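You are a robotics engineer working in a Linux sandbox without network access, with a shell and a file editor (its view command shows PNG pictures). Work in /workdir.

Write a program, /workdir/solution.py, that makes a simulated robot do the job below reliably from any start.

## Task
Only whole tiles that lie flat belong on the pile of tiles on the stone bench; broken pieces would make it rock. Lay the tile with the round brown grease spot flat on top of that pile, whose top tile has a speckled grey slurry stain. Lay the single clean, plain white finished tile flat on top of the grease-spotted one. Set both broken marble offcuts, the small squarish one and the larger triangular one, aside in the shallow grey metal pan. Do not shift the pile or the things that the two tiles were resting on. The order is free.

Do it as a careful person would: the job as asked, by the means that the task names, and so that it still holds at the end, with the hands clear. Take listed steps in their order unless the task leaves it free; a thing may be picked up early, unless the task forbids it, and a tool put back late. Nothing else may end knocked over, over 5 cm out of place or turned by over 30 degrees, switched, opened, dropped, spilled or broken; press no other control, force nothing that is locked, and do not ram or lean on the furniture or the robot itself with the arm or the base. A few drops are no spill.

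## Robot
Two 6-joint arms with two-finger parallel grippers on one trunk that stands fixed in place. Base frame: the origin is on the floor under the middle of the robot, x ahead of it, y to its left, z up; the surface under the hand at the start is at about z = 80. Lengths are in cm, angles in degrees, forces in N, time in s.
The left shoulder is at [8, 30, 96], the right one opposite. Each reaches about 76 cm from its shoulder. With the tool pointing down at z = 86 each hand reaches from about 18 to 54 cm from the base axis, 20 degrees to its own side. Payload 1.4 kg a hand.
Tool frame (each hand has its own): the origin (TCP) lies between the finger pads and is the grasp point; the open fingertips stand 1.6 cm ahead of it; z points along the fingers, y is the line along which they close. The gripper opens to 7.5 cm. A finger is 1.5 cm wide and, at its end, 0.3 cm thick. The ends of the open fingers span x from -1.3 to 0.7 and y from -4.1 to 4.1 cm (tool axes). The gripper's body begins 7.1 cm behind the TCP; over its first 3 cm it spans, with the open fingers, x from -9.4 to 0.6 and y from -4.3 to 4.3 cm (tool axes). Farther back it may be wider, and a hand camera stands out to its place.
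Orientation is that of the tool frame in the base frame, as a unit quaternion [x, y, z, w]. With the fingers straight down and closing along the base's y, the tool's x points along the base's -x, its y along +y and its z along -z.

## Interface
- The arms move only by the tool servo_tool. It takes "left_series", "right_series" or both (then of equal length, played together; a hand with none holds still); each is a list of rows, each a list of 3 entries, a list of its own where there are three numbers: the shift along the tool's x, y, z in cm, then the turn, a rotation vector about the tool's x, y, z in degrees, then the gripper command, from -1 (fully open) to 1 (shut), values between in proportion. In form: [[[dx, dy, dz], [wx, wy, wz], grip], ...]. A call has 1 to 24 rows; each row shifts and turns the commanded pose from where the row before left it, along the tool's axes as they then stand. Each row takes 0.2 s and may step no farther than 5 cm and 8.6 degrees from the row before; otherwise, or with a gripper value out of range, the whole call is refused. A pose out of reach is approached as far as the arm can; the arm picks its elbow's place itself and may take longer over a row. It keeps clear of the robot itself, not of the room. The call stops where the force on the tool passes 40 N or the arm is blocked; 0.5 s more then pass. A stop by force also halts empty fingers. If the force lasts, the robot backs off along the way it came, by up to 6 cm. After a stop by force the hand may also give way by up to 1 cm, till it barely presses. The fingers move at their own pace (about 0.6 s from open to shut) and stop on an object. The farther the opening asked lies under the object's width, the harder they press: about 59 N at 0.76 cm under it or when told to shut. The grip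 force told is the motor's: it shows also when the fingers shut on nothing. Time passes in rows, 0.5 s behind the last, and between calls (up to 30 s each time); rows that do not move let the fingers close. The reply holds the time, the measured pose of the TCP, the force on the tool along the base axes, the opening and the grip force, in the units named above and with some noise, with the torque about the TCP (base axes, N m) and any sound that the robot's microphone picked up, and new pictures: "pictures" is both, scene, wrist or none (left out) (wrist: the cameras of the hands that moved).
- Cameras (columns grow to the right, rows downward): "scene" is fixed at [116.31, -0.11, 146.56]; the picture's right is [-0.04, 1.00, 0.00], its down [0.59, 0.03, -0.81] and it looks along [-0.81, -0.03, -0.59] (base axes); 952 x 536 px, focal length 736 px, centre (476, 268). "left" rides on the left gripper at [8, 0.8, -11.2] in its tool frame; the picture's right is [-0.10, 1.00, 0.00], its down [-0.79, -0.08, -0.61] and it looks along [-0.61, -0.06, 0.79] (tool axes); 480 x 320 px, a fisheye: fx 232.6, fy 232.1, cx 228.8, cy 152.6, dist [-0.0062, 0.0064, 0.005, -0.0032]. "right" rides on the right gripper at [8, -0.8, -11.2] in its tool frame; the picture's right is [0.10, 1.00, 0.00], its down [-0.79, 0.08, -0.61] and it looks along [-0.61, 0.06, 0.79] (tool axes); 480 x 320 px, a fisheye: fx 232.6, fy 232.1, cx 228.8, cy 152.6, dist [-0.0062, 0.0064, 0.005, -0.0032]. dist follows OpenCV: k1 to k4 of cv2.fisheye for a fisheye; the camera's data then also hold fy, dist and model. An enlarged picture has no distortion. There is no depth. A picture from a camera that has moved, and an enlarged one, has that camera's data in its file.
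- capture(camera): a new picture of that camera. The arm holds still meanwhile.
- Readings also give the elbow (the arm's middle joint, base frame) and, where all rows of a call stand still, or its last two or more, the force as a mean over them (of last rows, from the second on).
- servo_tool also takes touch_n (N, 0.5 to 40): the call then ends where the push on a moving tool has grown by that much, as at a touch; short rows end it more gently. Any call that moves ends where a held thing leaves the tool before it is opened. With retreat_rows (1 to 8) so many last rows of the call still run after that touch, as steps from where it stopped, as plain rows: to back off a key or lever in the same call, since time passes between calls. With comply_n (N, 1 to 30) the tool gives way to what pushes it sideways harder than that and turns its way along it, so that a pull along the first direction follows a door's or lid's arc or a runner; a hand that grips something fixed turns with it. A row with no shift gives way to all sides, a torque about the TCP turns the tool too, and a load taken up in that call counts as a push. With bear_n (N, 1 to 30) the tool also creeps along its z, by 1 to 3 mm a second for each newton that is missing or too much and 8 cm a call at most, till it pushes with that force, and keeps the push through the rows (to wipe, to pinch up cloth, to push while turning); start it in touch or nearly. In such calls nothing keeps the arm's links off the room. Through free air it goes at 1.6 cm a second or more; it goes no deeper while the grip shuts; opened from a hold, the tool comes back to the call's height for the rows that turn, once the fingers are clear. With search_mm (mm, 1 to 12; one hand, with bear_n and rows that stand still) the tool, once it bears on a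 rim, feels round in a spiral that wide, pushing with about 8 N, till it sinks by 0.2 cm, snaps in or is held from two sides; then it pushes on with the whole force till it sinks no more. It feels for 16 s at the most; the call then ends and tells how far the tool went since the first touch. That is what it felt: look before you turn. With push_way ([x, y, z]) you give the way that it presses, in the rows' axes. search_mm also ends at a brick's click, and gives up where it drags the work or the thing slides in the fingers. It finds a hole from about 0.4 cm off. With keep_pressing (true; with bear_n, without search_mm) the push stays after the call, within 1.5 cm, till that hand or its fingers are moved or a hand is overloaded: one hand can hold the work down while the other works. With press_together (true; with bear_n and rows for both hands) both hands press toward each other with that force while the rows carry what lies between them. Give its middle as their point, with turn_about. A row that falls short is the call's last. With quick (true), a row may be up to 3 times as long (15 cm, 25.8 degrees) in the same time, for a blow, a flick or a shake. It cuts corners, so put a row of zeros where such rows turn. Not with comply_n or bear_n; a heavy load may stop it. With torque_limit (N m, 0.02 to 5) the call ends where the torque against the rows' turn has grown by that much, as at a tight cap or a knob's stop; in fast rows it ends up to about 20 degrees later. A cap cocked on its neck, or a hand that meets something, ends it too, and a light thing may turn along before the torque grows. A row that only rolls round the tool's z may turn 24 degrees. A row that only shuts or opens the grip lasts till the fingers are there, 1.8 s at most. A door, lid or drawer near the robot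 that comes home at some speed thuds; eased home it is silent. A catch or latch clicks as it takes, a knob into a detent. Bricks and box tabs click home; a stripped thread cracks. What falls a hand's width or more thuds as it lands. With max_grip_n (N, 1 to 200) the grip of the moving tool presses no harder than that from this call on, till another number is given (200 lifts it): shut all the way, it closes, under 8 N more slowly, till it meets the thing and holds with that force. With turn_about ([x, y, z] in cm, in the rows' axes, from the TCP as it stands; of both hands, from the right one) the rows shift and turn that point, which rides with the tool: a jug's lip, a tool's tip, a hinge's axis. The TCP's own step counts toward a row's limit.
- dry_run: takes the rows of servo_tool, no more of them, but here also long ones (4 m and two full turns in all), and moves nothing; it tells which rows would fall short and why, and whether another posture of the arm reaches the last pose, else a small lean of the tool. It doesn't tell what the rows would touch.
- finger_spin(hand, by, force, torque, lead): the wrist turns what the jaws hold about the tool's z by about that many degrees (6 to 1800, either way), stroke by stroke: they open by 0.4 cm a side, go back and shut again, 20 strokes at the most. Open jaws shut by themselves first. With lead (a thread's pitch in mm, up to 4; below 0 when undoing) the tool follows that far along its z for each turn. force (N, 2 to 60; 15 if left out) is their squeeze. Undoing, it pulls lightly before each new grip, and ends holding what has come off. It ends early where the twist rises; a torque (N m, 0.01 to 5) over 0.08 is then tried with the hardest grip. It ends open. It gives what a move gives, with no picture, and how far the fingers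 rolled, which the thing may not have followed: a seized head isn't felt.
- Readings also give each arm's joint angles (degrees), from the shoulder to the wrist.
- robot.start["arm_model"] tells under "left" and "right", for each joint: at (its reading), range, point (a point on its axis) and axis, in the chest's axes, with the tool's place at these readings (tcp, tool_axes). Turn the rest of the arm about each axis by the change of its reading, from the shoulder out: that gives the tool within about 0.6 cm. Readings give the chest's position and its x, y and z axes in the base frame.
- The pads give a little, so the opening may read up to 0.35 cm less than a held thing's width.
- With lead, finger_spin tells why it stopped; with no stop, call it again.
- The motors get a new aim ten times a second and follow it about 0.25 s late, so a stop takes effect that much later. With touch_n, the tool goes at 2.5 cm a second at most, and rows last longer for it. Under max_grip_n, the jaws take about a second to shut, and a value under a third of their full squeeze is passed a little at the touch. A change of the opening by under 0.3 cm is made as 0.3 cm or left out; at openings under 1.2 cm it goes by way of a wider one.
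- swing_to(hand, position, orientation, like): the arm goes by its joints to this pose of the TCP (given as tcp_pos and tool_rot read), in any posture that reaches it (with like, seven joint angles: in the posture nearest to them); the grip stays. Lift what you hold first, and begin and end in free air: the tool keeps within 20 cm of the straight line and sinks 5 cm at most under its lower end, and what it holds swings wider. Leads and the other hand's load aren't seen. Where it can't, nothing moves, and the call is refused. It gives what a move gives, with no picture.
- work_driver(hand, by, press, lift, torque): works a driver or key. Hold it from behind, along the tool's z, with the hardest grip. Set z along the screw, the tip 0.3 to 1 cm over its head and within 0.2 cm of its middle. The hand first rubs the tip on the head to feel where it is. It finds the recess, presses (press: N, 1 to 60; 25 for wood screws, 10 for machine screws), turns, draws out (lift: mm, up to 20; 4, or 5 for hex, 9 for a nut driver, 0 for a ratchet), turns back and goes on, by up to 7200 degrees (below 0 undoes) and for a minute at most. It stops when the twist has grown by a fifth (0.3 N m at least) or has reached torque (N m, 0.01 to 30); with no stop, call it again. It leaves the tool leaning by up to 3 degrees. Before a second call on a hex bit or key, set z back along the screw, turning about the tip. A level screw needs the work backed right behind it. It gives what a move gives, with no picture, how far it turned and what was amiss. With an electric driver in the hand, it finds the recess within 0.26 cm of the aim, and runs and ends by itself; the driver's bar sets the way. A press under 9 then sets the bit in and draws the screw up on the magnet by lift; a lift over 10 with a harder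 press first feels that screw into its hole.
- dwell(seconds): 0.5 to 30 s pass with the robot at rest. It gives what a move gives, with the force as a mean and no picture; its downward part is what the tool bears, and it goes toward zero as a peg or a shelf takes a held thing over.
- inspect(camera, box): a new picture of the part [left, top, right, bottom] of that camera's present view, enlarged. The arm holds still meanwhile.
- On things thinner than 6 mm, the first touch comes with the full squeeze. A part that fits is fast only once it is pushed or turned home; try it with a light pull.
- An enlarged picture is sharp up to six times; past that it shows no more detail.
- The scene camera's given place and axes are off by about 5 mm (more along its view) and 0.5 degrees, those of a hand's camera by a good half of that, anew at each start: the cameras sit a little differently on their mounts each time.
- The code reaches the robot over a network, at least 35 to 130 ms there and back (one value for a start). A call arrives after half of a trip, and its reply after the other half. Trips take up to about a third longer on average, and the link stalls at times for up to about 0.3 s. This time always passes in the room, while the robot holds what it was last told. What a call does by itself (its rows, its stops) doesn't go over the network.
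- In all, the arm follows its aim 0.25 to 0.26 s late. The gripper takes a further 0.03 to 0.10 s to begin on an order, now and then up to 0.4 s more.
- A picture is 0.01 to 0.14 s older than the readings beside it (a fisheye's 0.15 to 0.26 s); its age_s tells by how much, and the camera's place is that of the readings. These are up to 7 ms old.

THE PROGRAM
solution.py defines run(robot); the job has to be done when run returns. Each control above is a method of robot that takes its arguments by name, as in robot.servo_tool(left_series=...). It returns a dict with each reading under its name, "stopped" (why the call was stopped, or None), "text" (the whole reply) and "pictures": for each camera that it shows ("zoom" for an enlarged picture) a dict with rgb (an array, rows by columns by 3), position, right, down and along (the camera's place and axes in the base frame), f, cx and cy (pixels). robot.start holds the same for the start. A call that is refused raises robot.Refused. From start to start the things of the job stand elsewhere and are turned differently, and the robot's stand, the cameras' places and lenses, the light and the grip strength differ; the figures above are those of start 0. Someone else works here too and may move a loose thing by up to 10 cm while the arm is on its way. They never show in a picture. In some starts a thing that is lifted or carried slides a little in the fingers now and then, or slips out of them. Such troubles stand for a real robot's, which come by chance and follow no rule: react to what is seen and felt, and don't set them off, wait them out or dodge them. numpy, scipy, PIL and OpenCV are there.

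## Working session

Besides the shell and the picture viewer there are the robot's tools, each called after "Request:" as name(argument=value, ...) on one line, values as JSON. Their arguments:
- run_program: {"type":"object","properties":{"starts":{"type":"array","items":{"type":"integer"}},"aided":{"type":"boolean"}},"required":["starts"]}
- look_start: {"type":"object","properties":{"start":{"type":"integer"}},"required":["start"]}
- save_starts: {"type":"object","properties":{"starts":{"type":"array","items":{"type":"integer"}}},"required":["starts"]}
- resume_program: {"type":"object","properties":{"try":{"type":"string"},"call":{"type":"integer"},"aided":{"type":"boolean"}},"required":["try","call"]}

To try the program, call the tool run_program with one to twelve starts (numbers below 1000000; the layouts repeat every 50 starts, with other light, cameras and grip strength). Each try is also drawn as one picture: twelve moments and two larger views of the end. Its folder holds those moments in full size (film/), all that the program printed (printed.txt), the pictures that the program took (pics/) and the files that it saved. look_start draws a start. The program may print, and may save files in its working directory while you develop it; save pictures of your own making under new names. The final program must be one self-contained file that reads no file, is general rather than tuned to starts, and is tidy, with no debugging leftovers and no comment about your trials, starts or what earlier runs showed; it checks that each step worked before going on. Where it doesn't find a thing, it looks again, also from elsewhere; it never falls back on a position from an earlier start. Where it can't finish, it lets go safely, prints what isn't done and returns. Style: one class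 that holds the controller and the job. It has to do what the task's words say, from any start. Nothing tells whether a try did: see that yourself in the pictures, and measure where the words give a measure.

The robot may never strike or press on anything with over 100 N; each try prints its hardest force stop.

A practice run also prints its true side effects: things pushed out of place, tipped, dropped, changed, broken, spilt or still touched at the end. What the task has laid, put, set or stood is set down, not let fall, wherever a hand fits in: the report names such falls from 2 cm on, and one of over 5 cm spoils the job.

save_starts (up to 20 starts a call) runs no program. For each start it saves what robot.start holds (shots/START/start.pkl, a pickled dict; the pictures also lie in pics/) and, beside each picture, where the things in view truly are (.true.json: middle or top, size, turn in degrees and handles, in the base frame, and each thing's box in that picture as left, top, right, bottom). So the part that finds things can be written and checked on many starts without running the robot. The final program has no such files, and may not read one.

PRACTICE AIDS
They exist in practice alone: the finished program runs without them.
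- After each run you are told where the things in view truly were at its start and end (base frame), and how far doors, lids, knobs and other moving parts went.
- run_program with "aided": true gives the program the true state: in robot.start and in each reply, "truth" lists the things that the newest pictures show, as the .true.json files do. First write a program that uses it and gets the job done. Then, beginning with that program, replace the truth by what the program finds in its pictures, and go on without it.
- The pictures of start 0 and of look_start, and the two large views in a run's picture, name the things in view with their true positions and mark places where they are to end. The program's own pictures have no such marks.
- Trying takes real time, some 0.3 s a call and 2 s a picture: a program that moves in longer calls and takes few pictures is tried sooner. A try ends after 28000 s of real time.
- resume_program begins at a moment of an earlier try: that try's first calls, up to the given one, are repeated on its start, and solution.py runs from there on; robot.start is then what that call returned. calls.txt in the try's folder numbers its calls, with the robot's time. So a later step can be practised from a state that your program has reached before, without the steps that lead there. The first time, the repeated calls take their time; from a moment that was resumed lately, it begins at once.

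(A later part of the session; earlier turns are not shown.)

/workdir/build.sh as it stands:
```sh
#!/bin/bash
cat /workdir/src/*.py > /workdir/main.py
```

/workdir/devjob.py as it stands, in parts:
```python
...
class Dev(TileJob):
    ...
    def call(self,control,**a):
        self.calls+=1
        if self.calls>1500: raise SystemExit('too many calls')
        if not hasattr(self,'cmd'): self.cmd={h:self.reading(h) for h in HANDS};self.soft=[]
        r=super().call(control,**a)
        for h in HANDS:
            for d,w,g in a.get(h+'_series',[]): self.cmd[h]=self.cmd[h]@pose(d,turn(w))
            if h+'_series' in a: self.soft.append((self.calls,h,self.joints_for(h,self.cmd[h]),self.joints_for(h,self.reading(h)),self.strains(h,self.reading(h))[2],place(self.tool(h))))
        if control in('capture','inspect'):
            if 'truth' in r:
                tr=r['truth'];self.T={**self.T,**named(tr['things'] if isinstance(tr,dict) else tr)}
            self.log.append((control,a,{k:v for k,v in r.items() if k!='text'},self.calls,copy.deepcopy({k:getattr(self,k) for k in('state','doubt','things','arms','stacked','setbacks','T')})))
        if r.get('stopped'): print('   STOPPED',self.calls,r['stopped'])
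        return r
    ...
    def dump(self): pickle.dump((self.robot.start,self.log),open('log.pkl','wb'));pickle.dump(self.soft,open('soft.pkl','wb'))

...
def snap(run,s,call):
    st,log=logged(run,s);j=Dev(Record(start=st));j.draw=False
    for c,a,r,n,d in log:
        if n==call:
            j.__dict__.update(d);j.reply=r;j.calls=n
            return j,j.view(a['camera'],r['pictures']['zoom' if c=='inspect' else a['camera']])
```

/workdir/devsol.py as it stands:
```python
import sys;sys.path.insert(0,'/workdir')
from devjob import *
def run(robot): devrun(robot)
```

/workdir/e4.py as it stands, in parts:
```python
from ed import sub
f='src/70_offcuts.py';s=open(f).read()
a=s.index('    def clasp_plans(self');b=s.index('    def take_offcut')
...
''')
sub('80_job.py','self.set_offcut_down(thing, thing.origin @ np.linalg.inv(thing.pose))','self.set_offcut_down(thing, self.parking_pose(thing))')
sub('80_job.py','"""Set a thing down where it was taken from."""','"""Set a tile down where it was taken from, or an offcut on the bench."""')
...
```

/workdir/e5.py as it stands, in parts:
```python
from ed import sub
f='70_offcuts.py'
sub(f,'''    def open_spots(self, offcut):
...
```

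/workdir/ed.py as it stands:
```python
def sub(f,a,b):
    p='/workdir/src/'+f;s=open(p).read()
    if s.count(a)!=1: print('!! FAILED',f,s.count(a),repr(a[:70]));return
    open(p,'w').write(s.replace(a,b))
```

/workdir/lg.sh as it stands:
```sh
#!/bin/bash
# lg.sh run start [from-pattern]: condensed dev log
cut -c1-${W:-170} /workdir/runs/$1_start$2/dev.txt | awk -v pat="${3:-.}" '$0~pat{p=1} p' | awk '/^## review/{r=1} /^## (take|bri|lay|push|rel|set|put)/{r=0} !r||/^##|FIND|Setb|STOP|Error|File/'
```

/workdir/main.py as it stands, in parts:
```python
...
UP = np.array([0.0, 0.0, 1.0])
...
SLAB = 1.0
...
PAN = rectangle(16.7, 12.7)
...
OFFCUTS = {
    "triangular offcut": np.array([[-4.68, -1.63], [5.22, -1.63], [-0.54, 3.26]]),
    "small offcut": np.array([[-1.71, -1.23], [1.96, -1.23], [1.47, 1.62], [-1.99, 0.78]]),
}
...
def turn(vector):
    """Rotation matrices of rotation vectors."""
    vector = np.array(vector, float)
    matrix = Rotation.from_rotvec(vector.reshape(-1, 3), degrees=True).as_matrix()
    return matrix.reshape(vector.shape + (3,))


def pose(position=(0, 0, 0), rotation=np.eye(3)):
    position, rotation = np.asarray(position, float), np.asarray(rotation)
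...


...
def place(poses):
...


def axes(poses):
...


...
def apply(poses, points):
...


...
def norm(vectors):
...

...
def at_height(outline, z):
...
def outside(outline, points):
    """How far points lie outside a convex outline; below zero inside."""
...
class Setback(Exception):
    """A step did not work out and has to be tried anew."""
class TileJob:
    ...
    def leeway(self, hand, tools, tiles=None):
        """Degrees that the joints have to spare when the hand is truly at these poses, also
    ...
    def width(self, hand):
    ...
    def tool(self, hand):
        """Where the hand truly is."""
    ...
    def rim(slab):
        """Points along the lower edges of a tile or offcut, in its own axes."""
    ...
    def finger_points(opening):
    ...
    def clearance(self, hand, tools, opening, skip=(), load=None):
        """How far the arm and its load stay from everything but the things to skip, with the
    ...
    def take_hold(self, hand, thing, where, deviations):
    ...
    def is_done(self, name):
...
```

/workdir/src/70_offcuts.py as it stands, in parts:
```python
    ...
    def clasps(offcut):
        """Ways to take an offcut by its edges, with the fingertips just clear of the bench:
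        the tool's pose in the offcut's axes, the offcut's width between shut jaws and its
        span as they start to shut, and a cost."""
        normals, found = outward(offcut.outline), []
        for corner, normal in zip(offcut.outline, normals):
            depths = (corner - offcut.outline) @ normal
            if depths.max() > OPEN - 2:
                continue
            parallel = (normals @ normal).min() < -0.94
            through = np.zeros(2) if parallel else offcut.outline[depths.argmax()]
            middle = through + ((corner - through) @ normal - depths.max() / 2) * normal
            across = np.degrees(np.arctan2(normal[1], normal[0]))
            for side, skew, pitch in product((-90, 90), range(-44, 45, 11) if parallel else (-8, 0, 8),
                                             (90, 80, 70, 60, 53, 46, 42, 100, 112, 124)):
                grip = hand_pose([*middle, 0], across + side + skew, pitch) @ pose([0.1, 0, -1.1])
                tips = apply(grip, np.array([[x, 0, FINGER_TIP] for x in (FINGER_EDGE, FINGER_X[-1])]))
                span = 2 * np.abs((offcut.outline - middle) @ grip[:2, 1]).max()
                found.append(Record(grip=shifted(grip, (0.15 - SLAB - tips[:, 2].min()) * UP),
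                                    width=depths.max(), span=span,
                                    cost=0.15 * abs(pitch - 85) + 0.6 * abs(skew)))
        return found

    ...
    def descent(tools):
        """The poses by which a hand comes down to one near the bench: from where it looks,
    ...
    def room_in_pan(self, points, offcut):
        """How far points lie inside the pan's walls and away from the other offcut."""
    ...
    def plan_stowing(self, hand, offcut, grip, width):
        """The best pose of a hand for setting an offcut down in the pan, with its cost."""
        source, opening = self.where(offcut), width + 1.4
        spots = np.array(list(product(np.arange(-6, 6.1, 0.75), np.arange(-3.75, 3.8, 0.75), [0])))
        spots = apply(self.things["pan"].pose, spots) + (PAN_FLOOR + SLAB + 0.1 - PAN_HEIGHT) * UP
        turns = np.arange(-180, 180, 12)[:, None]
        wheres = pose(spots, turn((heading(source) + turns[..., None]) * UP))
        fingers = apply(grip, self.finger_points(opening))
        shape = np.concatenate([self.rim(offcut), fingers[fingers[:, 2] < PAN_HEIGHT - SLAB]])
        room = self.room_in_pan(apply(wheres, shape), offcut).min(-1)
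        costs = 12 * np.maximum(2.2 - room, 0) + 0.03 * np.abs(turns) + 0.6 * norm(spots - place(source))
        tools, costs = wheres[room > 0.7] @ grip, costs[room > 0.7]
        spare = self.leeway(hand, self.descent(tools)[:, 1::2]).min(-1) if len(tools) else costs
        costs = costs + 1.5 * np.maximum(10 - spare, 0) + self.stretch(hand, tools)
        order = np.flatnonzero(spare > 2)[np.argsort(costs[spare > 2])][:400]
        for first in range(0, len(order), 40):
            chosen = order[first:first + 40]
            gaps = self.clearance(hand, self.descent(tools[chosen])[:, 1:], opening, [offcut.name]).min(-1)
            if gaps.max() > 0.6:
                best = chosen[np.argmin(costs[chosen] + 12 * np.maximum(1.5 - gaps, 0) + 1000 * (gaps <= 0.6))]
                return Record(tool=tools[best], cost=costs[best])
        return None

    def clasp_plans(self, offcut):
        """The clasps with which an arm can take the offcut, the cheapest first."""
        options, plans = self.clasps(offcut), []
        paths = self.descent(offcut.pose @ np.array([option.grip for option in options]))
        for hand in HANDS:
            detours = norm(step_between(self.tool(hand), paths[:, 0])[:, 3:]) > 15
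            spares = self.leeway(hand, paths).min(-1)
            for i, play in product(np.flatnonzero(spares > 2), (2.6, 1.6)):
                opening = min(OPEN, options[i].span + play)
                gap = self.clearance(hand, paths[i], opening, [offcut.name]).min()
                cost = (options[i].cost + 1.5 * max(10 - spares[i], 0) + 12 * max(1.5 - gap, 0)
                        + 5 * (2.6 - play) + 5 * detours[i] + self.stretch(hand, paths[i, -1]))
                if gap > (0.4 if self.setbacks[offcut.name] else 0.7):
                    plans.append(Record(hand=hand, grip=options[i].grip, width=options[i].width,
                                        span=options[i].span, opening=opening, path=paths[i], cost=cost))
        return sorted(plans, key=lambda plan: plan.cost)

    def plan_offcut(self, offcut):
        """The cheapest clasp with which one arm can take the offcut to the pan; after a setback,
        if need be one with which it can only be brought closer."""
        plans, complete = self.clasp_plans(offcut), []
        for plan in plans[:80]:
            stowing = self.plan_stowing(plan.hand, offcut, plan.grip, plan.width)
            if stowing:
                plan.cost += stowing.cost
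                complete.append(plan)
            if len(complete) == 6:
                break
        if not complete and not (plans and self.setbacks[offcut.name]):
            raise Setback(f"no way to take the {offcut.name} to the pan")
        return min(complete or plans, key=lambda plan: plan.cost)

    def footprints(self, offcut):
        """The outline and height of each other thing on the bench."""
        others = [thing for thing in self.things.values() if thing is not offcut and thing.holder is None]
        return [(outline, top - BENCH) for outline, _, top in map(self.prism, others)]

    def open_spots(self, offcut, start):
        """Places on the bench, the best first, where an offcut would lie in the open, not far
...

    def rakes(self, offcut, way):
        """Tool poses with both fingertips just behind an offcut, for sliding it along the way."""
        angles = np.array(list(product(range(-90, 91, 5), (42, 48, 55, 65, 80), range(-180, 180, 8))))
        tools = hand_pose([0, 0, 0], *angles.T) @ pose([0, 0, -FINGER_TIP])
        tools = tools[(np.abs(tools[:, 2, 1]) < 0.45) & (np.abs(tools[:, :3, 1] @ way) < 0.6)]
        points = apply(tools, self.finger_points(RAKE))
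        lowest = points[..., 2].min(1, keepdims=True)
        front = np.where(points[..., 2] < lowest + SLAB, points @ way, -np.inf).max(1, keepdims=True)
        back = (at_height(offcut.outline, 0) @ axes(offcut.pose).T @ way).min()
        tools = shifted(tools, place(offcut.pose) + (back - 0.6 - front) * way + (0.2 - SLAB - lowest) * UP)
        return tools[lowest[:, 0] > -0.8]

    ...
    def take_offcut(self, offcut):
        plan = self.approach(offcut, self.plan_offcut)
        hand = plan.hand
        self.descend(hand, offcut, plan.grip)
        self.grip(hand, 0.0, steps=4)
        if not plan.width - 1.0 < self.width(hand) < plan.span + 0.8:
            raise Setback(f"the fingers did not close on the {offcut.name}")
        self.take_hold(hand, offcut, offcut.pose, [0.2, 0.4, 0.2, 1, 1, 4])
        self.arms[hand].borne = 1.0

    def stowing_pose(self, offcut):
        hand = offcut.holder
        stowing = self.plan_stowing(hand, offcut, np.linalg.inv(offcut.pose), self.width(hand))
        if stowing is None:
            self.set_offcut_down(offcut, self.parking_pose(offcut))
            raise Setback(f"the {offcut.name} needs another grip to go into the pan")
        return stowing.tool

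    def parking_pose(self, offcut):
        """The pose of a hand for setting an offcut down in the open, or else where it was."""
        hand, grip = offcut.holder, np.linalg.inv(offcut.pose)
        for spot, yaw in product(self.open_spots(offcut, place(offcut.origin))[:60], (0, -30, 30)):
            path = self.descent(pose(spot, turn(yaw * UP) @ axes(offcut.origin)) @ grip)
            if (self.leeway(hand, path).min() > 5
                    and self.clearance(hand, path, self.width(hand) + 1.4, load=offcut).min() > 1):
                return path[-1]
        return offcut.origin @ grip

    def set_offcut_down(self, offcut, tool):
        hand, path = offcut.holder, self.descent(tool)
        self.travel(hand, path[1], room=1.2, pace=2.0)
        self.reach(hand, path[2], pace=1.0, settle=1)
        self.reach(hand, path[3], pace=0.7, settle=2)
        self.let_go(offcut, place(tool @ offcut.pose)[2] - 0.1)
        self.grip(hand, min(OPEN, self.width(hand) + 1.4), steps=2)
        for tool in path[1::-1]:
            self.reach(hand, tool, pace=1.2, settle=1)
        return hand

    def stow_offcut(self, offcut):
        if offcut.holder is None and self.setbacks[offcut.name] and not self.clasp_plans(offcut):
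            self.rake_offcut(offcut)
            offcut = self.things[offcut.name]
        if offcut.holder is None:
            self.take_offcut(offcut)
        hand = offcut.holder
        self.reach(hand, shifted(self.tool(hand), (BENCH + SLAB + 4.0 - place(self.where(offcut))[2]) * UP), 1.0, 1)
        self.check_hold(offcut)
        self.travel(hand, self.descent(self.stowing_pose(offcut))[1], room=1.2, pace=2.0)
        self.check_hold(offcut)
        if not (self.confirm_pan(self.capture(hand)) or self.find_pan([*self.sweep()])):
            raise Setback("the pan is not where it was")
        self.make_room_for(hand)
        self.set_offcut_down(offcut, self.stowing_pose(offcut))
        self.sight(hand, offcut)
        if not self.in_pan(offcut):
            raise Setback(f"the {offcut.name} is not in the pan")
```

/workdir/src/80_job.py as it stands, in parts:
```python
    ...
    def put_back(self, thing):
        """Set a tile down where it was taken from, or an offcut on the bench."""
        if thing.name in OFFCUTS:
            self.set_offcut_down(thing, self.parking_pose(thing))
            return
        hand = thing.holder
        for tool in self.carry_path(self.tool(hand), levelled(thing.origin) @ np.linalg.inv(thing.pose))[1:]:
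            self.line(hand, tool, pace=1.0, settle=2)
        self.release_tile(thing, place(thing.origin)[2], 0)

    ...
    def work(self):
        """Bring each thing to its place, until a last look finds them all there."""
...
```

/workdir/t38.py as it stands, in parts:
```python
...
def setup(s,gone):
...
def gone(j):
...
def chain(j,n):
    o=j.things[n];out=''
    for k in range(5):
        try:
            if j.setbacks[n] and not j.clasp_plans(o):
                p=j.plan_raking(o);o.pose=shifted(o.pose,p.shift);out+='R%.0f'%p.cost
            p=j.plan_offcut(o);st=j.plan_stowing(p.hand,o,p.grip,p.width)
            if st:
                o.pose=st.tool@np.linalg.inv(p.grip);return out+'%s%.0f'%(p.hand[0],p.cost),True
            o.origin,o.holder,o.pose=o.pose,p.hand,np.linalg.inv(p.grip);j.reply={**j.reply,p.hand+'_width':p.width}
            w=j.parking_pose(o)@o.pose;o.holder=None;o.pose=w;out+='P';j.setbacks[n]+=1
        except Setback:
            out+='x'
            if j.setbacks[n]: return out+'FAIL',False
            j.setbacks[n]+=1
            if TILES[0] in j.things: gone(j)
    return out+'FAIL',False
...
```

Request:
run_program(starts=[18], aided=true)

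```text
start 18: the program ran to its end; ended at 361 s after 290 calls; force stops 0; side effects: none; picture: runs/017_start18/film.png
truly, at the start (base frame, cm): grease-spotted tile middle [58.5, -20.2, 87.5], turned 90.0 degrees; slurry-stained tile middle [59.0, 0.0, 90.5], turned 90.0 degrees; finished tile middle [56.4, 22.5, 93.0], turned 90.0 degrees; marble offcut middle [51.5, 10.2, 80.5], turned 69.0 degrees; settling pan middle [41.0, -11.1, 81.1], turned -10.0 degrees; marble offcut middle [44.2, -38.4, 80.5], turned -177.0 degrees; drying rack middle [59.0, -25.0, 83.5], turned 90.0 degrees; spare polishing wheel middle [56.5, 22.9, 86.2], turned 90.0 degrees; raw tile middle [59.0, 0.0, 88.5], turned 90.0 degrees; raw tile middle [59.0, 0.0, 89.5], turned 90.0 degrees; raw tile middle [59.0, 0.0, 87.5], turned 90.0 degrees; raw tile middle [59.0, 0.0, 84.5], turned 90.0 degrees; raw tile middle [59.0, 0.0, 83.5], turned 90.0 degrees; raw tile middle [59.0, 0.0, 82.5], turned 90.0 degrees; raw tile middle [59.0, 0.0, 81.5], turned 90.0 degrees; raw tile middle [59.0, 0.0, 80.5], turned 90.0 degrees
truly, at the end (base frame, cm): grease-spotted tile middle [59.0, 0.2, 91.4], turned 91.0 degrees; slurry-stained tile middle [59.2, 0.0, 90.4], turned 90.0 degrees; finished tile middle [58.9, 0.3, 92.4], turned 90.0 degrees; marble offcut middle [42.6, -16.6, 80.9], turned 126.0 degrees; settling pan middle [41.0, -11.1, 81.1], turned -10.0 degrees; marble offcut middle [41.0, -11.0, 80.9], turned -105.0 degrees; spare polishing wheel middle [56.5, 22.9, 86.3], turned 90.0 degrees; drying rack middle [59.0, -25.0, 83.5], turned 90.0 degrees; green belt button middle [68.0, 64.0, 88.2], slid to -0.0 (shut 0.0, open 0.5)
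truly, parts that move: bench scale tare button slides from 0 (shut) to 2 (open) mm: -0 at the start, -0 to -0 on the way, -0 at the end; green belt button slides from 0 (shut) to 5 (open) mm: -0 at the start, -0 to -0 on the way, -0 at the end
Setback: no way to take the small offcut to the pan
Setback: the small offcut is not where it was
Done.
END calls 290 t=360 cpu 75
```

```bash
cd /workdir; cat t38.txt; W=200 ./lg.sh 017 18 "bring 2[0-9][0-9]" | grep -v "^ obs.*\(marb\|pile\|rack\|wheel\|fini\|tria\)" | head -50
```

```text
 0  | t r25 l44 | s r24 xl51 | p r21 l49 | t xR10r19 l38 | s r24 l56 | p r21 l49
 1  | t r22 l38 | s r19 l35 | p r22 l40 | t r20 l38 | s r19 xPPPPFAIL [58. 24.] -63 | p r25 l34
 2  | t r17 l33 | s r19 l45 | p r20 l25 | t r20 l34 | s r19 xl43 | p r22 l34
 3  | t r21 r33 | s r23 l30 | p r25 r35 | t r23 r32 | s r23 xl42 | p r22 l35
 4  | t r24 l28 | s r22 l38 | p r20 l28 | t r25 l25 | s r22 l30 | p r26 l33
 5  | t r27 l26 | s r24 l23 | p r27 l25 | t r26 l26 | s r24 l43 | p r21 l30
 6  | t r30 l35 | s r18 r32 | p r22 l43 | t r20 l42 | s r18 r31 | p r17 l45
 7  | t r18 l29 | s r18 l46 | p r17 l34 | t r18 l29 | s r18 r45 | p r17 r33
 8  | t r24 r37 | s r18 r34 | p r30 r40 | t r23 r39 | s r18 r42 | p r20 r39
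 9  | t r26 l35 | s r23 l32 | p r26 l34 | t r26 l35 | s r23 l43 | p r26 l33
10  | t r30 l28 | s r38 l26 | p r35 l28 | t r27 l26 | s r38 l28 | p r41 r27
11  | t xr46 l23 | s r20 r18 | p r15 l23 | t r28 l28 | s r20 l22 | p r16 l25
12  | t r19 l57 | s r16 r34 | p r19 l38 | t r17 l57 | s r16 l51 | p r20 l59
13  | t r25 l27 | s r21 l29 | p r19 l30 | t r19 l26 | s r21 l40 | p r22 r31
14  | t r27 xl54 | s r26 l37 | p r22 xl54 | t r30 xl54 | s r26 r48 | p r26 xl52
15  | t r20 r34 | s r17 r34 | p r15 l32 | t r20 l32 | s r17 l33 | p r15 l26
16  | t r20 l31 | s r18 r24 | p r21 l30 | t r17 l32 | s r18 r56 | p r22 l25
17  | t r26 l33 | s r28 l46 | p r24 l38 | t r33 l31 | s r28 l45 | p r28 l36
18  | t r29 xl66 | s r27 r33 | p r32 xl62 | t r29 xl66 | s r27 xl55 | p r32 xl67
19  | t r34 l26 | s r30 l25 | p r35 l27 | t r27 l25 | s r30 l26 | p r25 l30
20  | t r25 l30 | s r22 l55 | p r25 l30 | t r25 l30 | s r22 l30 | p r19 r34
21  | t r25 l28 | s r27 l37 | p r29 r31 | t xR18r19 l28 | s r27 l26 | p r21 l32
22  | t r21 r28 | s r19 l26 | p r19 l34 | t r23 r29 | s r19 l26 | p r19 l27
23  | t r19 l41 | s r22 l43 | p r24 l44 | t r24 l38 | s r22 l37 | p r24 l38
24  | t r25 l36 | s r22 r29 | p r25 l32 | t r26 l33 | s r22 l50 | p r20 l34
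25  | t r24 l62 | s r27 l31 | p r31 l45 | t r29 xl55 | s r27 l34 | p r27 l41
26  | t xR43r15 l34 | s r18 l33 | p r20 l42 | t r24 l41 | s r18 xl48 | p r16 l45
27  | t r30 l38 | s r30 l21 | p r30 l39 | t r28 l37 | s r30 l45 | p r33 l30
28  | t r20 l34 | s r21 l32 | p r18 r40 | t r23 l34 | s r21 l42 | p r24 l26
29  | t r22 l31 | s r18 l45 | p r22 l28 | t r20 l31 | s r18 l40 | p r16 l34
30  | t r25 l47 | s r24 l37 | p r20 l54 | t r24 l47 | s r24 l32 | p r21 l52
31  | t r27 l23 | s r23 l28 | p r20 l29 | t xr40 l24 | s r23 l27 | p r27 l29
32  | t r32 l35 | s r27 l35 | p r31 l30 | t r26 l28 | s r27 l35 | p r28 l24
33  | t r28 l32 | s r18 l30 | p r17 l27 | t xR43r20 l32 | s r18 l41 | p r17 l34
34  | t xR12r18 l21 | s r21 l27 | p r24 l32 | t r22 l24 | s r21 r31 | p r24 l23
35  | t r26 l36 | s r21 l26 | p r20 l36 | t r25 r33 | s r21 l24 | p r26 l31
36  | t r20 l29 | s r16 l55 | p r16 l25 | t r18 l29 | s r16 l51 | p r23 l28
37  | t r20 l28 | s xr38 l27 | p xr40 r39 | t r19 l27 | s xr38 l31 | p xr35 r25
38  | t r19 l21 | s r14 l29 | p r13 l30 | t r21 l21 | s r14 l32 | p r22 l35
39  | t r20 l33 | s r18 l33 | p r18 l38 | t r25 l33 | s r18 l30 | p r15 l40
## bring 223 t=275 ['small offcut']
## take_offcut 223 t=275 ['small offcut']
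 reach left call 225 [50.15 13.91 89.9 ] miss [-0.02 -0.13 -0.14 -0.1   0.51 -0.23] F [-7.0, 0.6, -1.1] w 6.38
 obs 226 l d0.1 smal 1.00 [ 0.36 -0.11 -0.26]/-0.8
 reach left call 228 [51.4  10.85 85.53] miss [-0.14  0.02 -0.26  0.1   0.33 -0.13] F [-5.5, 2.4, 0.4] w 6.38
 obs 229 l d0.1 smal 0.97 [ 0.35 -0.11 -0.26]/-0.7
 reach left call 232 [51.39 10.85 83.53] miss [-0.    0.09 -0.04  0.1   0.09 -0.07] F [-4.7, 1.8, 0.5] w 6.38
 obs 233 l d0.0 smal 0.94 [ 0.35 -0.11 -0.26]/-0.6
 reach left call 235 [51.39 10.85 81.53] miss [ 0.01  0.07  0.   -0.01  0.26  0.24] F [-3.8, -0.2, 1.0] w 6.38
 obs 236 l d0.0 smal 0.91 [ 0.35 -0.11 -0.26]/-0.5
 reach left call 237 [51.39 10.85 81.53] miss [0.03 0.03 0.02 0.07 0.09 0.05] F [-2.3, 0.4, 1.0] w 6.38
 grip left call 241 0.0 -> 2.68 57.7 moved [ 0.16 -0.07 -0.02 -0.29 -0.59 -0.26] F [-1.8, 0.5, 1.6]
 reach left call 243 [51.57 10.82 85.79] miss [-0.13 -0.08 -0.2   0.21  0.39 -0.23] F [1.8, 0.1, -1.8] w 2.68
 obs 244 l d0.0 smal 0.48 [ 0.14  0.46 -0.2 ]/-33.8 tilt 0.4/2
 reach left call 247 [43.67 -6.97 86.09] miss [-0.08  0.05 -0.27  0.32  0.02  0.06] F [2.3, -3.1, 1.6] w 2.66
 obs 248 l d0.0 smal 0.57 [-0.46 -0.1   0.16]/-33.1 tilt 1.1/1
FIND confirm pan 249 True [-0.85 -0.05  0.  ]/1.0
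## set_offcut_down 249 t=308 ['small offcut']
 reach left call 251 [ 41.72 -15.48  85.81] miss [-0.14 -0.17  0.09 -0.14  0.07 -0.3 ] F [0.2, -0.2, -1.1] w 2.66
 reach left call 253 [ 41.72 -15.48  83.81] miss [-0.15 -0.01 -0.21 -0.07  0.05 -0.16] F [1.2, -2.0, 1.6] w 2.66
 reach left call 256 [ 41.72 -15.48  81.81] miss [ 0.26 -0.18  0.25 -0.64 -0.35 -0.04] F [4.1, -6.1, 1.8] w 2.66
 grip left call 258 4.0600000000000005 -> 4.07 0.0 moved [-0.01 -0.01 -0.03  0.    0.   -0.  ] F [1.8, -2.8, 0.9]
 reach left call 260 [ 41.72 -15.48  85.81] miss [ 0.05  0.12  0.08  0.12  0.21 -0.21] F [2.8, -2.8, -0.2] w 4.07
 reach left call 262 [ 39.36 -13.21  90.23] miss [-0.07  0.09 -0.11  0.13  0.2   0.06] F [4.0, -5.5, 0.9] w 4.07
 obs 263 l d0.0 smal 0.34 [ 0.07  0.35 -0.2 ]/-33.1
 obs 263 l d0.0 smal 0.28 [ 0.07  0.35 -0.2 ]/-33.1
Setback: the small offcut is not where it was
## review 264 t=325 []
FIND pan 289 9 True [0.   0.35 0.  ]/1.0
FIND small offcut 289 9 True [ 0.2 -0.2 -0.4]/0.0
```

```bash
cd /workdir; cat > e6.py <<'E'
from ed import sub
f='src/70_offcuts.py';s=open(f).read()
a=s.index('    def plan_offcut(self');b=s.index('    def footprints')
s=s[:a]+'''    def carry_plans(self, offcut):
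        """Clasps with which an arm can take the offcut to the pan or, failing that and only
        after a setback, to a better place on the bench."""
        clasps = self.clasp_plans(offcut)[:80]
        for planner in (self.plan_stowing, self.plan_parking)[:1 + self.setbacks[offcut.name]]:
            plans = []
            for plan in clasps:
                end = len(plans) < 6 and planner(plan.hand, offcut, plan.grip, plan.width)
                if end:
                    plan.cost += end.cost
                    plans.append(plan)
            if plans:
                return plans
        return []

    def plan_offcut(self, offcut):
        plans = self.carry_plans(offcut)
        if not plans:
            raise Setback(f"no way to take the {offcut.name} to the pan")
        return min(plans, key=lambda plan: plan.cost)

'''+s[b:]
a=s.index('    def parking_pose');b=s.index('    def set_offcut_down')
s=s[:a]+'''    def park_offcut(self, offcut):
        """Set an offcut down in the open, or else where it was."""
        hand, grip = offcut.holder, np.linalg.inv(offcut.pose)
        parking = self.plan_parking(hand, offcut, grip, self.width(hand))
        self.set_offcut_down(offcut, parking.tool if parking else offcut.origin @ grip)

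'''+s[b:]
a=s.index('    def footprints');b=s.index('    def rakes')
blk=s[a:b];s=s[:a]+s[b:]
a=s.index('    def clasp_plans')
s=s[:a]+blk+'''    def plan_parking(self, hand, offcut, grip, width):
        """A pose of a hand for setting an offcut down in the open, with its cost."""
        source = offcut.origin if offcut.holder else offcut.pose
        turns = turn(np.array([[0], [-25], [25], [-50], [50], [-75], [75]]) * UP)
        wheres = pose(self.open_spots(offcut, place(source))[:50, None], turns @ axes(source))
        paths = self.descent(wheres.reshape(-1, 4, 4) @ grip)
        load = Record(outline=offcut.outline, pose=np.linalg.inv(grip))
        for path in paths[self.leeway(hand, paths).min(-1) > 5][:30]:
            if self.clearance(hand, path, width + 1.4, [offcut.name], load).min() > 1:
                return Record(tool=path[-1], cost=0.0)
        return None

'''+s[a:]
open(f,'w').write(s)
f='70_offcuts.py'
sub(f,"            self.set_offcut_down(offcut, self.parking_pose(offcut))\n","            self.park_offcut(offcut)\n")
sub('80_job.py',"self.set_offcut_down(thing, self.parking_pose(thing))","self.park_offcut(thing)")
sub(f,"and not self.clasp_plans(offcut):","and not self.carry_plans(offcut):")
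sub(f,'''        the tool's pose in the offcut's axes, the offcut's width between shut jaws and its
        span as they start to shut, and a cost."""''','''        the tool's pose in the offcut's axes, the offcut's span as the jaws start to shut, the
        skew by which they may turn it, its width when they have done so, and a cost."""''')
sub(f,"width=depths.max(), span=span,","span=span, skew=skew, width=depths.max(),")
sub(f,'''                    plans.append(Record(hand=hand, grip=options[i].grip, width=options[i].width,
                                        span=options[i].span, opening=opening, path=paths[i], cost=cost))
''','''                    plans.append(Record(**dict(vars(options[i]), hand=hand, opening=opening, path=paths[i], cost=cost)))
''')
sub(f,'''        self.take_hold(hand, offcut, offcut.pose, [0.2, 0.4, 0.2, 1, 1, 4])
''','''        skew = plan.skew if self.width(hand) < plan.width + 0.3 else 0
        self.take_hold(hand, offcut, offcut.pose @ pose(rotation=turn(skew * UP)), [0.3, 0.4, 0.3, 3, 1, 5])
''')
E
python e6.py; ./build.sh
python - <<'E'
s=open('/workdir/t38.py').read()
s=s.replace("not j.clasp_plans(o)","not j.carry_plans(o)")
a=s.index("            o.origin,o.holder");b=s.index("        except Setback")
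s=s[:a]+"            o.pose=j.plan_parking(p.hand,o,p.grip,p.width).tool@np.linalg.inv(p.grip);out+='P';j.setbacks[n]+=1\n"+s[b:]
open('/workdir/t38.py','w').write(s)
s=open('/workdir/devjob.py').read()
s+='''
def devresume(robot,run,s,call):
    sys.stdout=open('dev.txt','w',buffering=1)
    j,v=snap(run,s,call);start=j.robot.start;j.draw=True
    class Wrap:
        def __getattr__(s,k): return start if k=='start' else getattr(robot,k)
    j.robot=Wrap();j.survey=j.review;t0=time.process_time()
    try: j.work()
    except (Exception,SystemExit): traceback.print_exc(file=sys.stdout)
    print('END calls',j.calls,'t=%.0f'%j.reply['t'],'cpu %.0f'%(time.process_time()-t0))
    j.dump();sys.stdout.close();sys.stdout=sys.__stdout__
    print(''.join(l for l in open('dev.txt') if l.startswith(('Setback','Not done','Done','END','Traceback','   STOP')))[-1200:])
'''
s=s.replace("if self.calls>1500","if self.calls>900")
open('/workdir/devjob.py','w').write(s)
E
timeout 200 python t38.py "[1]" 0 1; cat > t39.py <<'E'
from t38 import *
j=setup(1,0);o=j.things['small offcut'];o.pose=pose([58,24,81],turn(-63*UP));print(chain(j,'triangular offcut'),chain(j,'small offcut'))
E
timeout 200 python t39.py; sed -n '363,367p' runs/016_start18/calls.txt | cut -c1-150
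cat > solution.py <<'E'
import sys;sys.path.insert(0,'/workdir')
from devjob import *
def run(robot): devresume(robot,16,18,365)
E
```

```text
 1  | t r21 l38
('r19', True) ('xR34l38', True)
363 477.9 s servo_tool
364 478.7 s servo_tool
365 478.8 s capture
366 495.8 s servo_tool
367 496.6 s servo_tool
```

Request:
resume_program(try="016_start18", call=365, aided=true)

```text
start 18: the program ran to its end; ended at 634 s after 127 calls; force stops 0; side effects: none; picture: runs/018_start18/film.png
truly, at the start (base frame, cm): grease-spotted tile middle [58.5, -20.2, 87.5], turned 90.0 degrees; slurry-stained tile middle [59.0, 0.0, 90.5], turned 90.0 degrees; finished tile middle [56.4, 22.5, 93.0], turned 90.0 degrees; marble offcut middle [51.5, 10.2, 80.5], turned 69.0 degrees; settling pan middle [41.0, -11.1, 81.1], turned -10.0 degrees; marble offcut middle [44.2, -38.4, 80.5], turned -177.0 degrees; drying rack middle [59.0, -25.0, 83.5], turned 90.0 degrees; spare polishing wheel middle [56.5, 22.9, 86.2], turned 90.0 degrees; raw tile middle [59.0, 0.0, 88.5], turned 90.0 degrees; raw tile middle [59.0, 0.0, 89.5], turned 90.0 degrees; raw tile middle [59.0, 0.0, 87.5], turned 90.0 degrees; raw tile middle [59.0, 0.0, 84.5], turned 90.0 degrees; raw tile middle [59.0, 0.0, 83.5], turned 90.0 degrees; raw tile middle [59.0, 0.0, 82.5], turned 90.0 degrees; raw tile middle [59.0, 0.0, 81.5], turned 90.0 degrees; raw tile middle [59.0, 0.0, 80.5], turned 90.0 degrees
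truly, at the end (base frame, cm): grease-spotted tile middle [58.9, 0.3, 91.4], turned 92.0 degrees; slurry-stained tile middle [59.2, 0.0, 90.4], turned 90.0 degrees; finished tile middle [58.8, 0.5, 92.4], turned 91.0 degrees; marble offcut middle [43.8, -6.0, 80.9], turned 73.0 degrees; settling pan middle [41.0, -11.1, 81.1], turned -10.0 degrees; marble offcut middle [41.0, -11.4, 80.9], turned -106.0 degrees; spare polishing wheel middle [56.5, 22.9, 86.3], turned 90.0 degrees; drying rack middle [59.0, -25.0, 83.5], turned 90.0 degrees; green belt button middle [68.0, 64.0, 88.2], slid to -0.0 (shut 0.0, open 0.5)
truly, parts that move: green belt button slides from 0 (shut) to 5 (open) mm: -0 at the start, -0 to -0 on the way, -0 at the end; bench scale tare button slides from 0 (shut) to 2 (open) mm: -0 at the start, -0 to -0 on the way, -0 at the end
Done.
END calls 492 t=634 cpu 31
```

```bash
cd /workdir; W=200 ./lg.sh 018 18 "bring" | grep -v "^ obs.*\(marb\|pile\|rack\|wheel\|fini\|tria\)" | head -64; cp devsol.py solution.py
```

```text
## bring 390 t=504 ['small offcut']
## rake_offcut 390 t=504 ['small offcut']
 reach left call 392 [59.88 11.78 89.54] miss [-0.1   0.05 -0.11  0.47  0.01 -0.13] F [-4.4, 2.2, -0.2] w 1.41
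 obs 393 l d0.0 smal 1.00 [ 0.42 -0.2  -0.04]/-0.7
 reach left call 395 [63.65 11.54 85.82] miss [ 0.29 -0.17  0.17  0.12 -0.24 -0.22] F [-11.4, 4.3, -0.2] w 1.41
 obs 396 l d0.0 smal 1.00 [ 0.49 -0.21 -0.06]/-0.2
 reach left call 399 [63.71 11.56 83.8 ] miss [ 0.01 -0.02 -0.    0.18  0.06  0.12] F [2.8, -0.5, -0.2] w 1.41
 obs 400 l d0.0 smal 0.54 [ 0.47 -0.2  -0.06]/-0.2
 reach left call 404 [63.7  11.57 81.8 ] miss [ 0.04  0.   -0.07 -0.03 -0.06  0.04] F [-3.4, 1.9, -1.6] w 1.41
 obs 405 l d0.1 smal 0.71 [ 0.45 -0.23 -0.06]/-0.3
 reach left call 406 [63.67 11.54 81.81] miss [ 0.02  0.02 -0.1   0.08 -0.03  0.03] F [0.8, -1.1, -1.6] w 1.41
 reach left call 407 [62.2  11.35 81.71] miss [ 0.17 -0.04  0.17  0.22 -0.36 -0.14] F [8.2, -2.4, -0.8] w 1.41
 reach left call 408 [60.7  11.14 81.71] miss [ 0.18 -0.03  0.25 -0.42 -0.67 -0.02] F [5.8, -1.3, -0.4] w 1.41
 reach left call 409 [59.21 10.93 81.71] miss [ 0.17 -0.03  0.29 -0.37 -0.67 -0.13] F [5.2, -1.1, -0.4] w 1.41
 reach left call 410 [57.71 10.73 81.71] miss [ 0.02 -0.15  0.27 -0.02  0.03  0.37] F [5.7, -1.4, -0.7] w 1.41
 reach left call 411 [56.22 10.52 81.71] miss [ 0.25 -0.12  0.27 -0.2  -0.62  0.07] F [5.9, -2.5, -0.2] w 1.41
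 reach left call 412 [54.72 10.31 81.71] miss [ 0.13  0.06  0.3  -0.16 -0.36 -0.06] F [4.4, -0.6, -0.1] w 1.41
 reach left call 413 [53.23 10.11 81.71] miss [ 0.27 -0.15  0.26 -0.17 -0.7   0.07] F [4.1, -1.5, 0.3] w 1.41
 reach left call 414 [51.74  9.9  81.71] miss [ 0.08 -0.13  0.27 -0.29 -0.2   0.25] F [4.3, -0.3, 1.0] w 1.41
 reach left call 415 [50.24  9.69 81.71] miss [ 0.1  -0.02  0.23 -0.22 -0.41  0.16] F [4.6, -1.7, 1.2] w 1.41
 reach left call 416 [48.75  9.48 81.71] miss [ 0.23  0.02  0.24 -0.13 -0.16 -0.07] F [4.3, -1.3, 0.1] w 1.41
 reach left call 417 [47.25  9.28 81.71] miss [ 0.05 -0.01  0.22 -0.15 -0.51 -0.19] F [4.5, -1.2, 1.0] w 1.39
 reach left call 418 [45.76  9.07 81.71] miss [ 0.01 -0.09  0.2  -0.14 -0.23  0.31] F [0.6, 1.5, 2.3] w 1.41
 reach left call 419 [44.26  8.86 81.71] miss [-0.01 -0.06  0.21 -0.15  0.02  0.04] F [3.5, -1.1, 1.8] w 1.39
 reach left call 421 [42.77  8.66 81.71] miss [ 0.12 -0.03  0.15 -0.07 -0.48 -0.02] F [0.6, 1.9, 5.8] w 1.41
 reach left call 422 [43.88  8.76 81.86] miss [-0.31 -0.18 -0.27  0.43  0.68  0.03] F [-5.0, 1.5, 5.8] w 1.41
 reach left call 424 [43.58  8.58 85.58] miss [-0.12 -0.08  0.01 -0.02 -0.04 -0.26] F [1.2, 0.4, -1.7] w 1.41
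 reach left call 426 [39.51  8.87 89.28] miss [-0.2   0.16 -0.05  0.39  0.45  0.17] F [0.5, 1.4, -2.8] w 1.41
FIND small offcut 427 1 True [ 0.7 -0.4  0. ]/2.0
## take_offcut 427 t=554 ['small offcut']
 reach left call 429 [41.07 11.76 90.6 ] miss [ 0.07  0.07  0.01 -0.04  0.18  0.14] F [-4.5, 1.2, -0.9] w 5.5
 obs 430 l d0.0 smal 1.00 [ 0.51 -0.22 -0.01]/0.0
 reach left call 432 [40.7   9.18 85.83] miss [-0.02  0.09 -0.07  0.1   0.25  0.19] F [-5.6, 1.6, -1.0] w 5.5
 obs 433 l d0.0 smal 0.88 [ 0.51 -0.27 -0.01]/-0.2
 reach left call 436 [40.7   9.14 83.83] miss [-0.23 -0.   -0.15  0.29  0.42 -0.19] F [-0.4, 1.0, -0.8] w 5.5
 obs 437 l d0.1 smal 0.62 [ 0.53 -0.28 -0.02]/-0.2
 reach left call 439 [40.72  9.13 81.82] miss [-0.02 -0.06  0.   -0.01 -0.02 -0.24] F [-6.5, 3.1, 2.0] w 5.5
 obs 440 l d0.0 smal 0.50 [ 0.53 -0.29 -0.01]/-0.2
 reach left call 441 [40.72  9.12 81.82] miss [ 0.06  0.05  0.03 -0.01 -0.02  0.14] F [0.2, -0.3, 1.0] w 5.5
 grip left call 445 0.0 -> 2.55 57.7 moved [-0.17  0.04 -0.08  0.1   0.47  0.21] F [0.3, 0.7, 1.1]
 reach left call 447 [40.61  9.21 85.78] miss [-0.01 -0.11  0.    0.07 -0.09  0.02] F [-0.5, 1.0, -1.6] w 2.55
 obs 448 l d0.0 smal 0.67 [ 0.46 -0.54 -0.12]/-2.2 tilt 1.0/0
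 reach left call 450 [44.23 -5.3  86.15] miss [-0.15  0.21 -0.4   0.25  0.35 -0.05] F [-9.4, 6.2, -1.4] w 2.55
 obs 451 l d0.0 smal 0.53 [ 0.56 -0.56 -0.15]/-2.4
FIND confirm pan 452 True [0.6 0.3 0. ]/4.0
## set_offcut_down 452 t=586 ['small offcut']
 reach left call 454 [44.48 -5.7  86.15] miss [ 0.03 -0.03  0.13  0.15  0.03  0.19] F [3.2, -2.2, 0.1] w 2.55
 reach left call 456 [44.48 -5.7  84.15] miss [-0.11  0.01 -0.14  0.24  0.11  0.17] F [-8.1, 6.0, -0.6] w 2.55
 reach left call 459 [44.48 -5.7  82.15] miss [-0.08 -0.08 -0.02 -0.18 -0.13  0.15] F [1.1, 0.9, -1.8] w 2.55
 grip left call 461 3.9499999999999997 -> 3.96 0.1 moved [ 0.02  0.08  0.01 -0.1  -0.05  0.1 ] F [0.3, -0.2, 0.7]
 reach left call 463 [44.48 -5.7  86.15] miss [ 0.07 -0.08  0.19 -0.13 -0.1  -0.03] F [8.4, -7.0, -0.4] w 3.96
 reach left call 465 [44.76 -2.93 90.89] miss [-0.1   0.07  0.22 -0.08 -0.21  0.1 ] F [6.4, -4.2, 1.5] w 3.96
 obs 466 l d0.0 smal 1.00 [ 0.53 -0.38 -0.18]/-0.6
## review 466 t=601 []
FIND pan 491 9 True [ 0.   -0.15  0.  ]/1.0
```

```bash
cd /workdir; cat > t40.py <<'E'
from t38 import *
R=[]
for s in range(0,40,2):
  for order in (list(OFFCUTS),list(OFFCUTS)[::-1]):
    j=setup(s,0);gone(j);row=[]
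    for n in order:
        j.setbacks[n]=1;o=j.things[n]
        try:
            p=j.plan_offcut(o);st=j.plan_stowing(p.hand,o,p.grip,p.width);o.pose=st.tool@np.linalg.inv(p.grip)
            f=apply(st.tool,j.finger_points(p.width+1.4));f=f[f[:,2]<82.4]
            row.append(j.room_in_pan(np.r_[apply(o.pose,j.rim(o)),f],o).min())
        except (Setback,AttributeError): row.append(-1)
    R.append(row)
R=np.array(R).reshape(-1,4);print(np.sort(R,0).T.round(1))
E
timeout 280 python t40.py; cat > e7.py <<'E'
from ed import sub
f='70_offcuts.py'
sub(f,'''        costs = 12 * np.maximum(2.2 - room, 0) + 0.03 * np.abs(turns) + 0.6 * norm(spots - place(source))
''','''        costs = 14 * np.maximum(2.0 - room, 0) + 0.03 * np.abs(turns) + 0.6 * norm(spots - place(source))
        if not any(self.is_done(name) for name in OFFCUTS if name != offcut.name):
            corners = apply(np.linalg.inv(wheres) @ self.things["pan"].pose, at_height(0.55 * PAN, 0))
            costs += 5 * (8 - outside(offcut.outline, corners).max(-1))
''')
sub(f,"(0.2 - SLAB - lowest) * UP","(0.3 - SLAB - lowest) * UP")
E
python e7.py; ./build.sh; timeout 280 python t40.py
```

```text
[[ 1.9  1.9  2.   2.   2.   2.1  2.1  2.1  2.1  2.1  2.1  2.1  2.1  2.1  2.1  2.1  2.1  2.2  2.2  2.2]
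 [ 0.7  0.7  0.7  0.8  0.8  0.9  1.   1.   1.1  1.1  1.1  1.1  1.2  1.2  1.2  1.2  1.2  1.2  1.3  1.9]
 [ 2.2  2.2  2.2  2.2  2.2  2.2  2.3  2.3  2.3  2.3  2.3  2.4  2.4  2.4  2.4  2.5  2.6  2.8  2.8  2.9]
 [-1.   0.7  0.8  0.8  0.8  1.   1.   1.   1.   1.   1.1  1.1  1.1  1.2  1.2  1.3  1.3  1.3  1.3  1.5]]
[[1.2 1.2 1.6 1.6 1.7 1.7 1.7 1.8 1.8 1.8 1.8 1.8 1.8 1.9 1.9 2.  2.  2.  2.1 2.1]
 [1.  1.1 1.3 1.3 1.3 1.4 1.4 1.4 1.5 1.5 1.5 1.6 1.6 1.7 1.7 1.8 1.8 1.9 2.1 2.3]
 [1.8 1.9 1.9 2.  2.  2.1 2.1 2.1 2.1 2.1 2.1 2.1 2.2 2.2 2.2 2.2 2.2 2.2 2.2 2.2]
 [1.1 1.1 1.2 1.2 1.2 1.3 1.3 1.3 1.3 1.3 1.3 1.3 1.4 1.4 1.4 1.5 1.5 1.5 1.5 1.6]]
```

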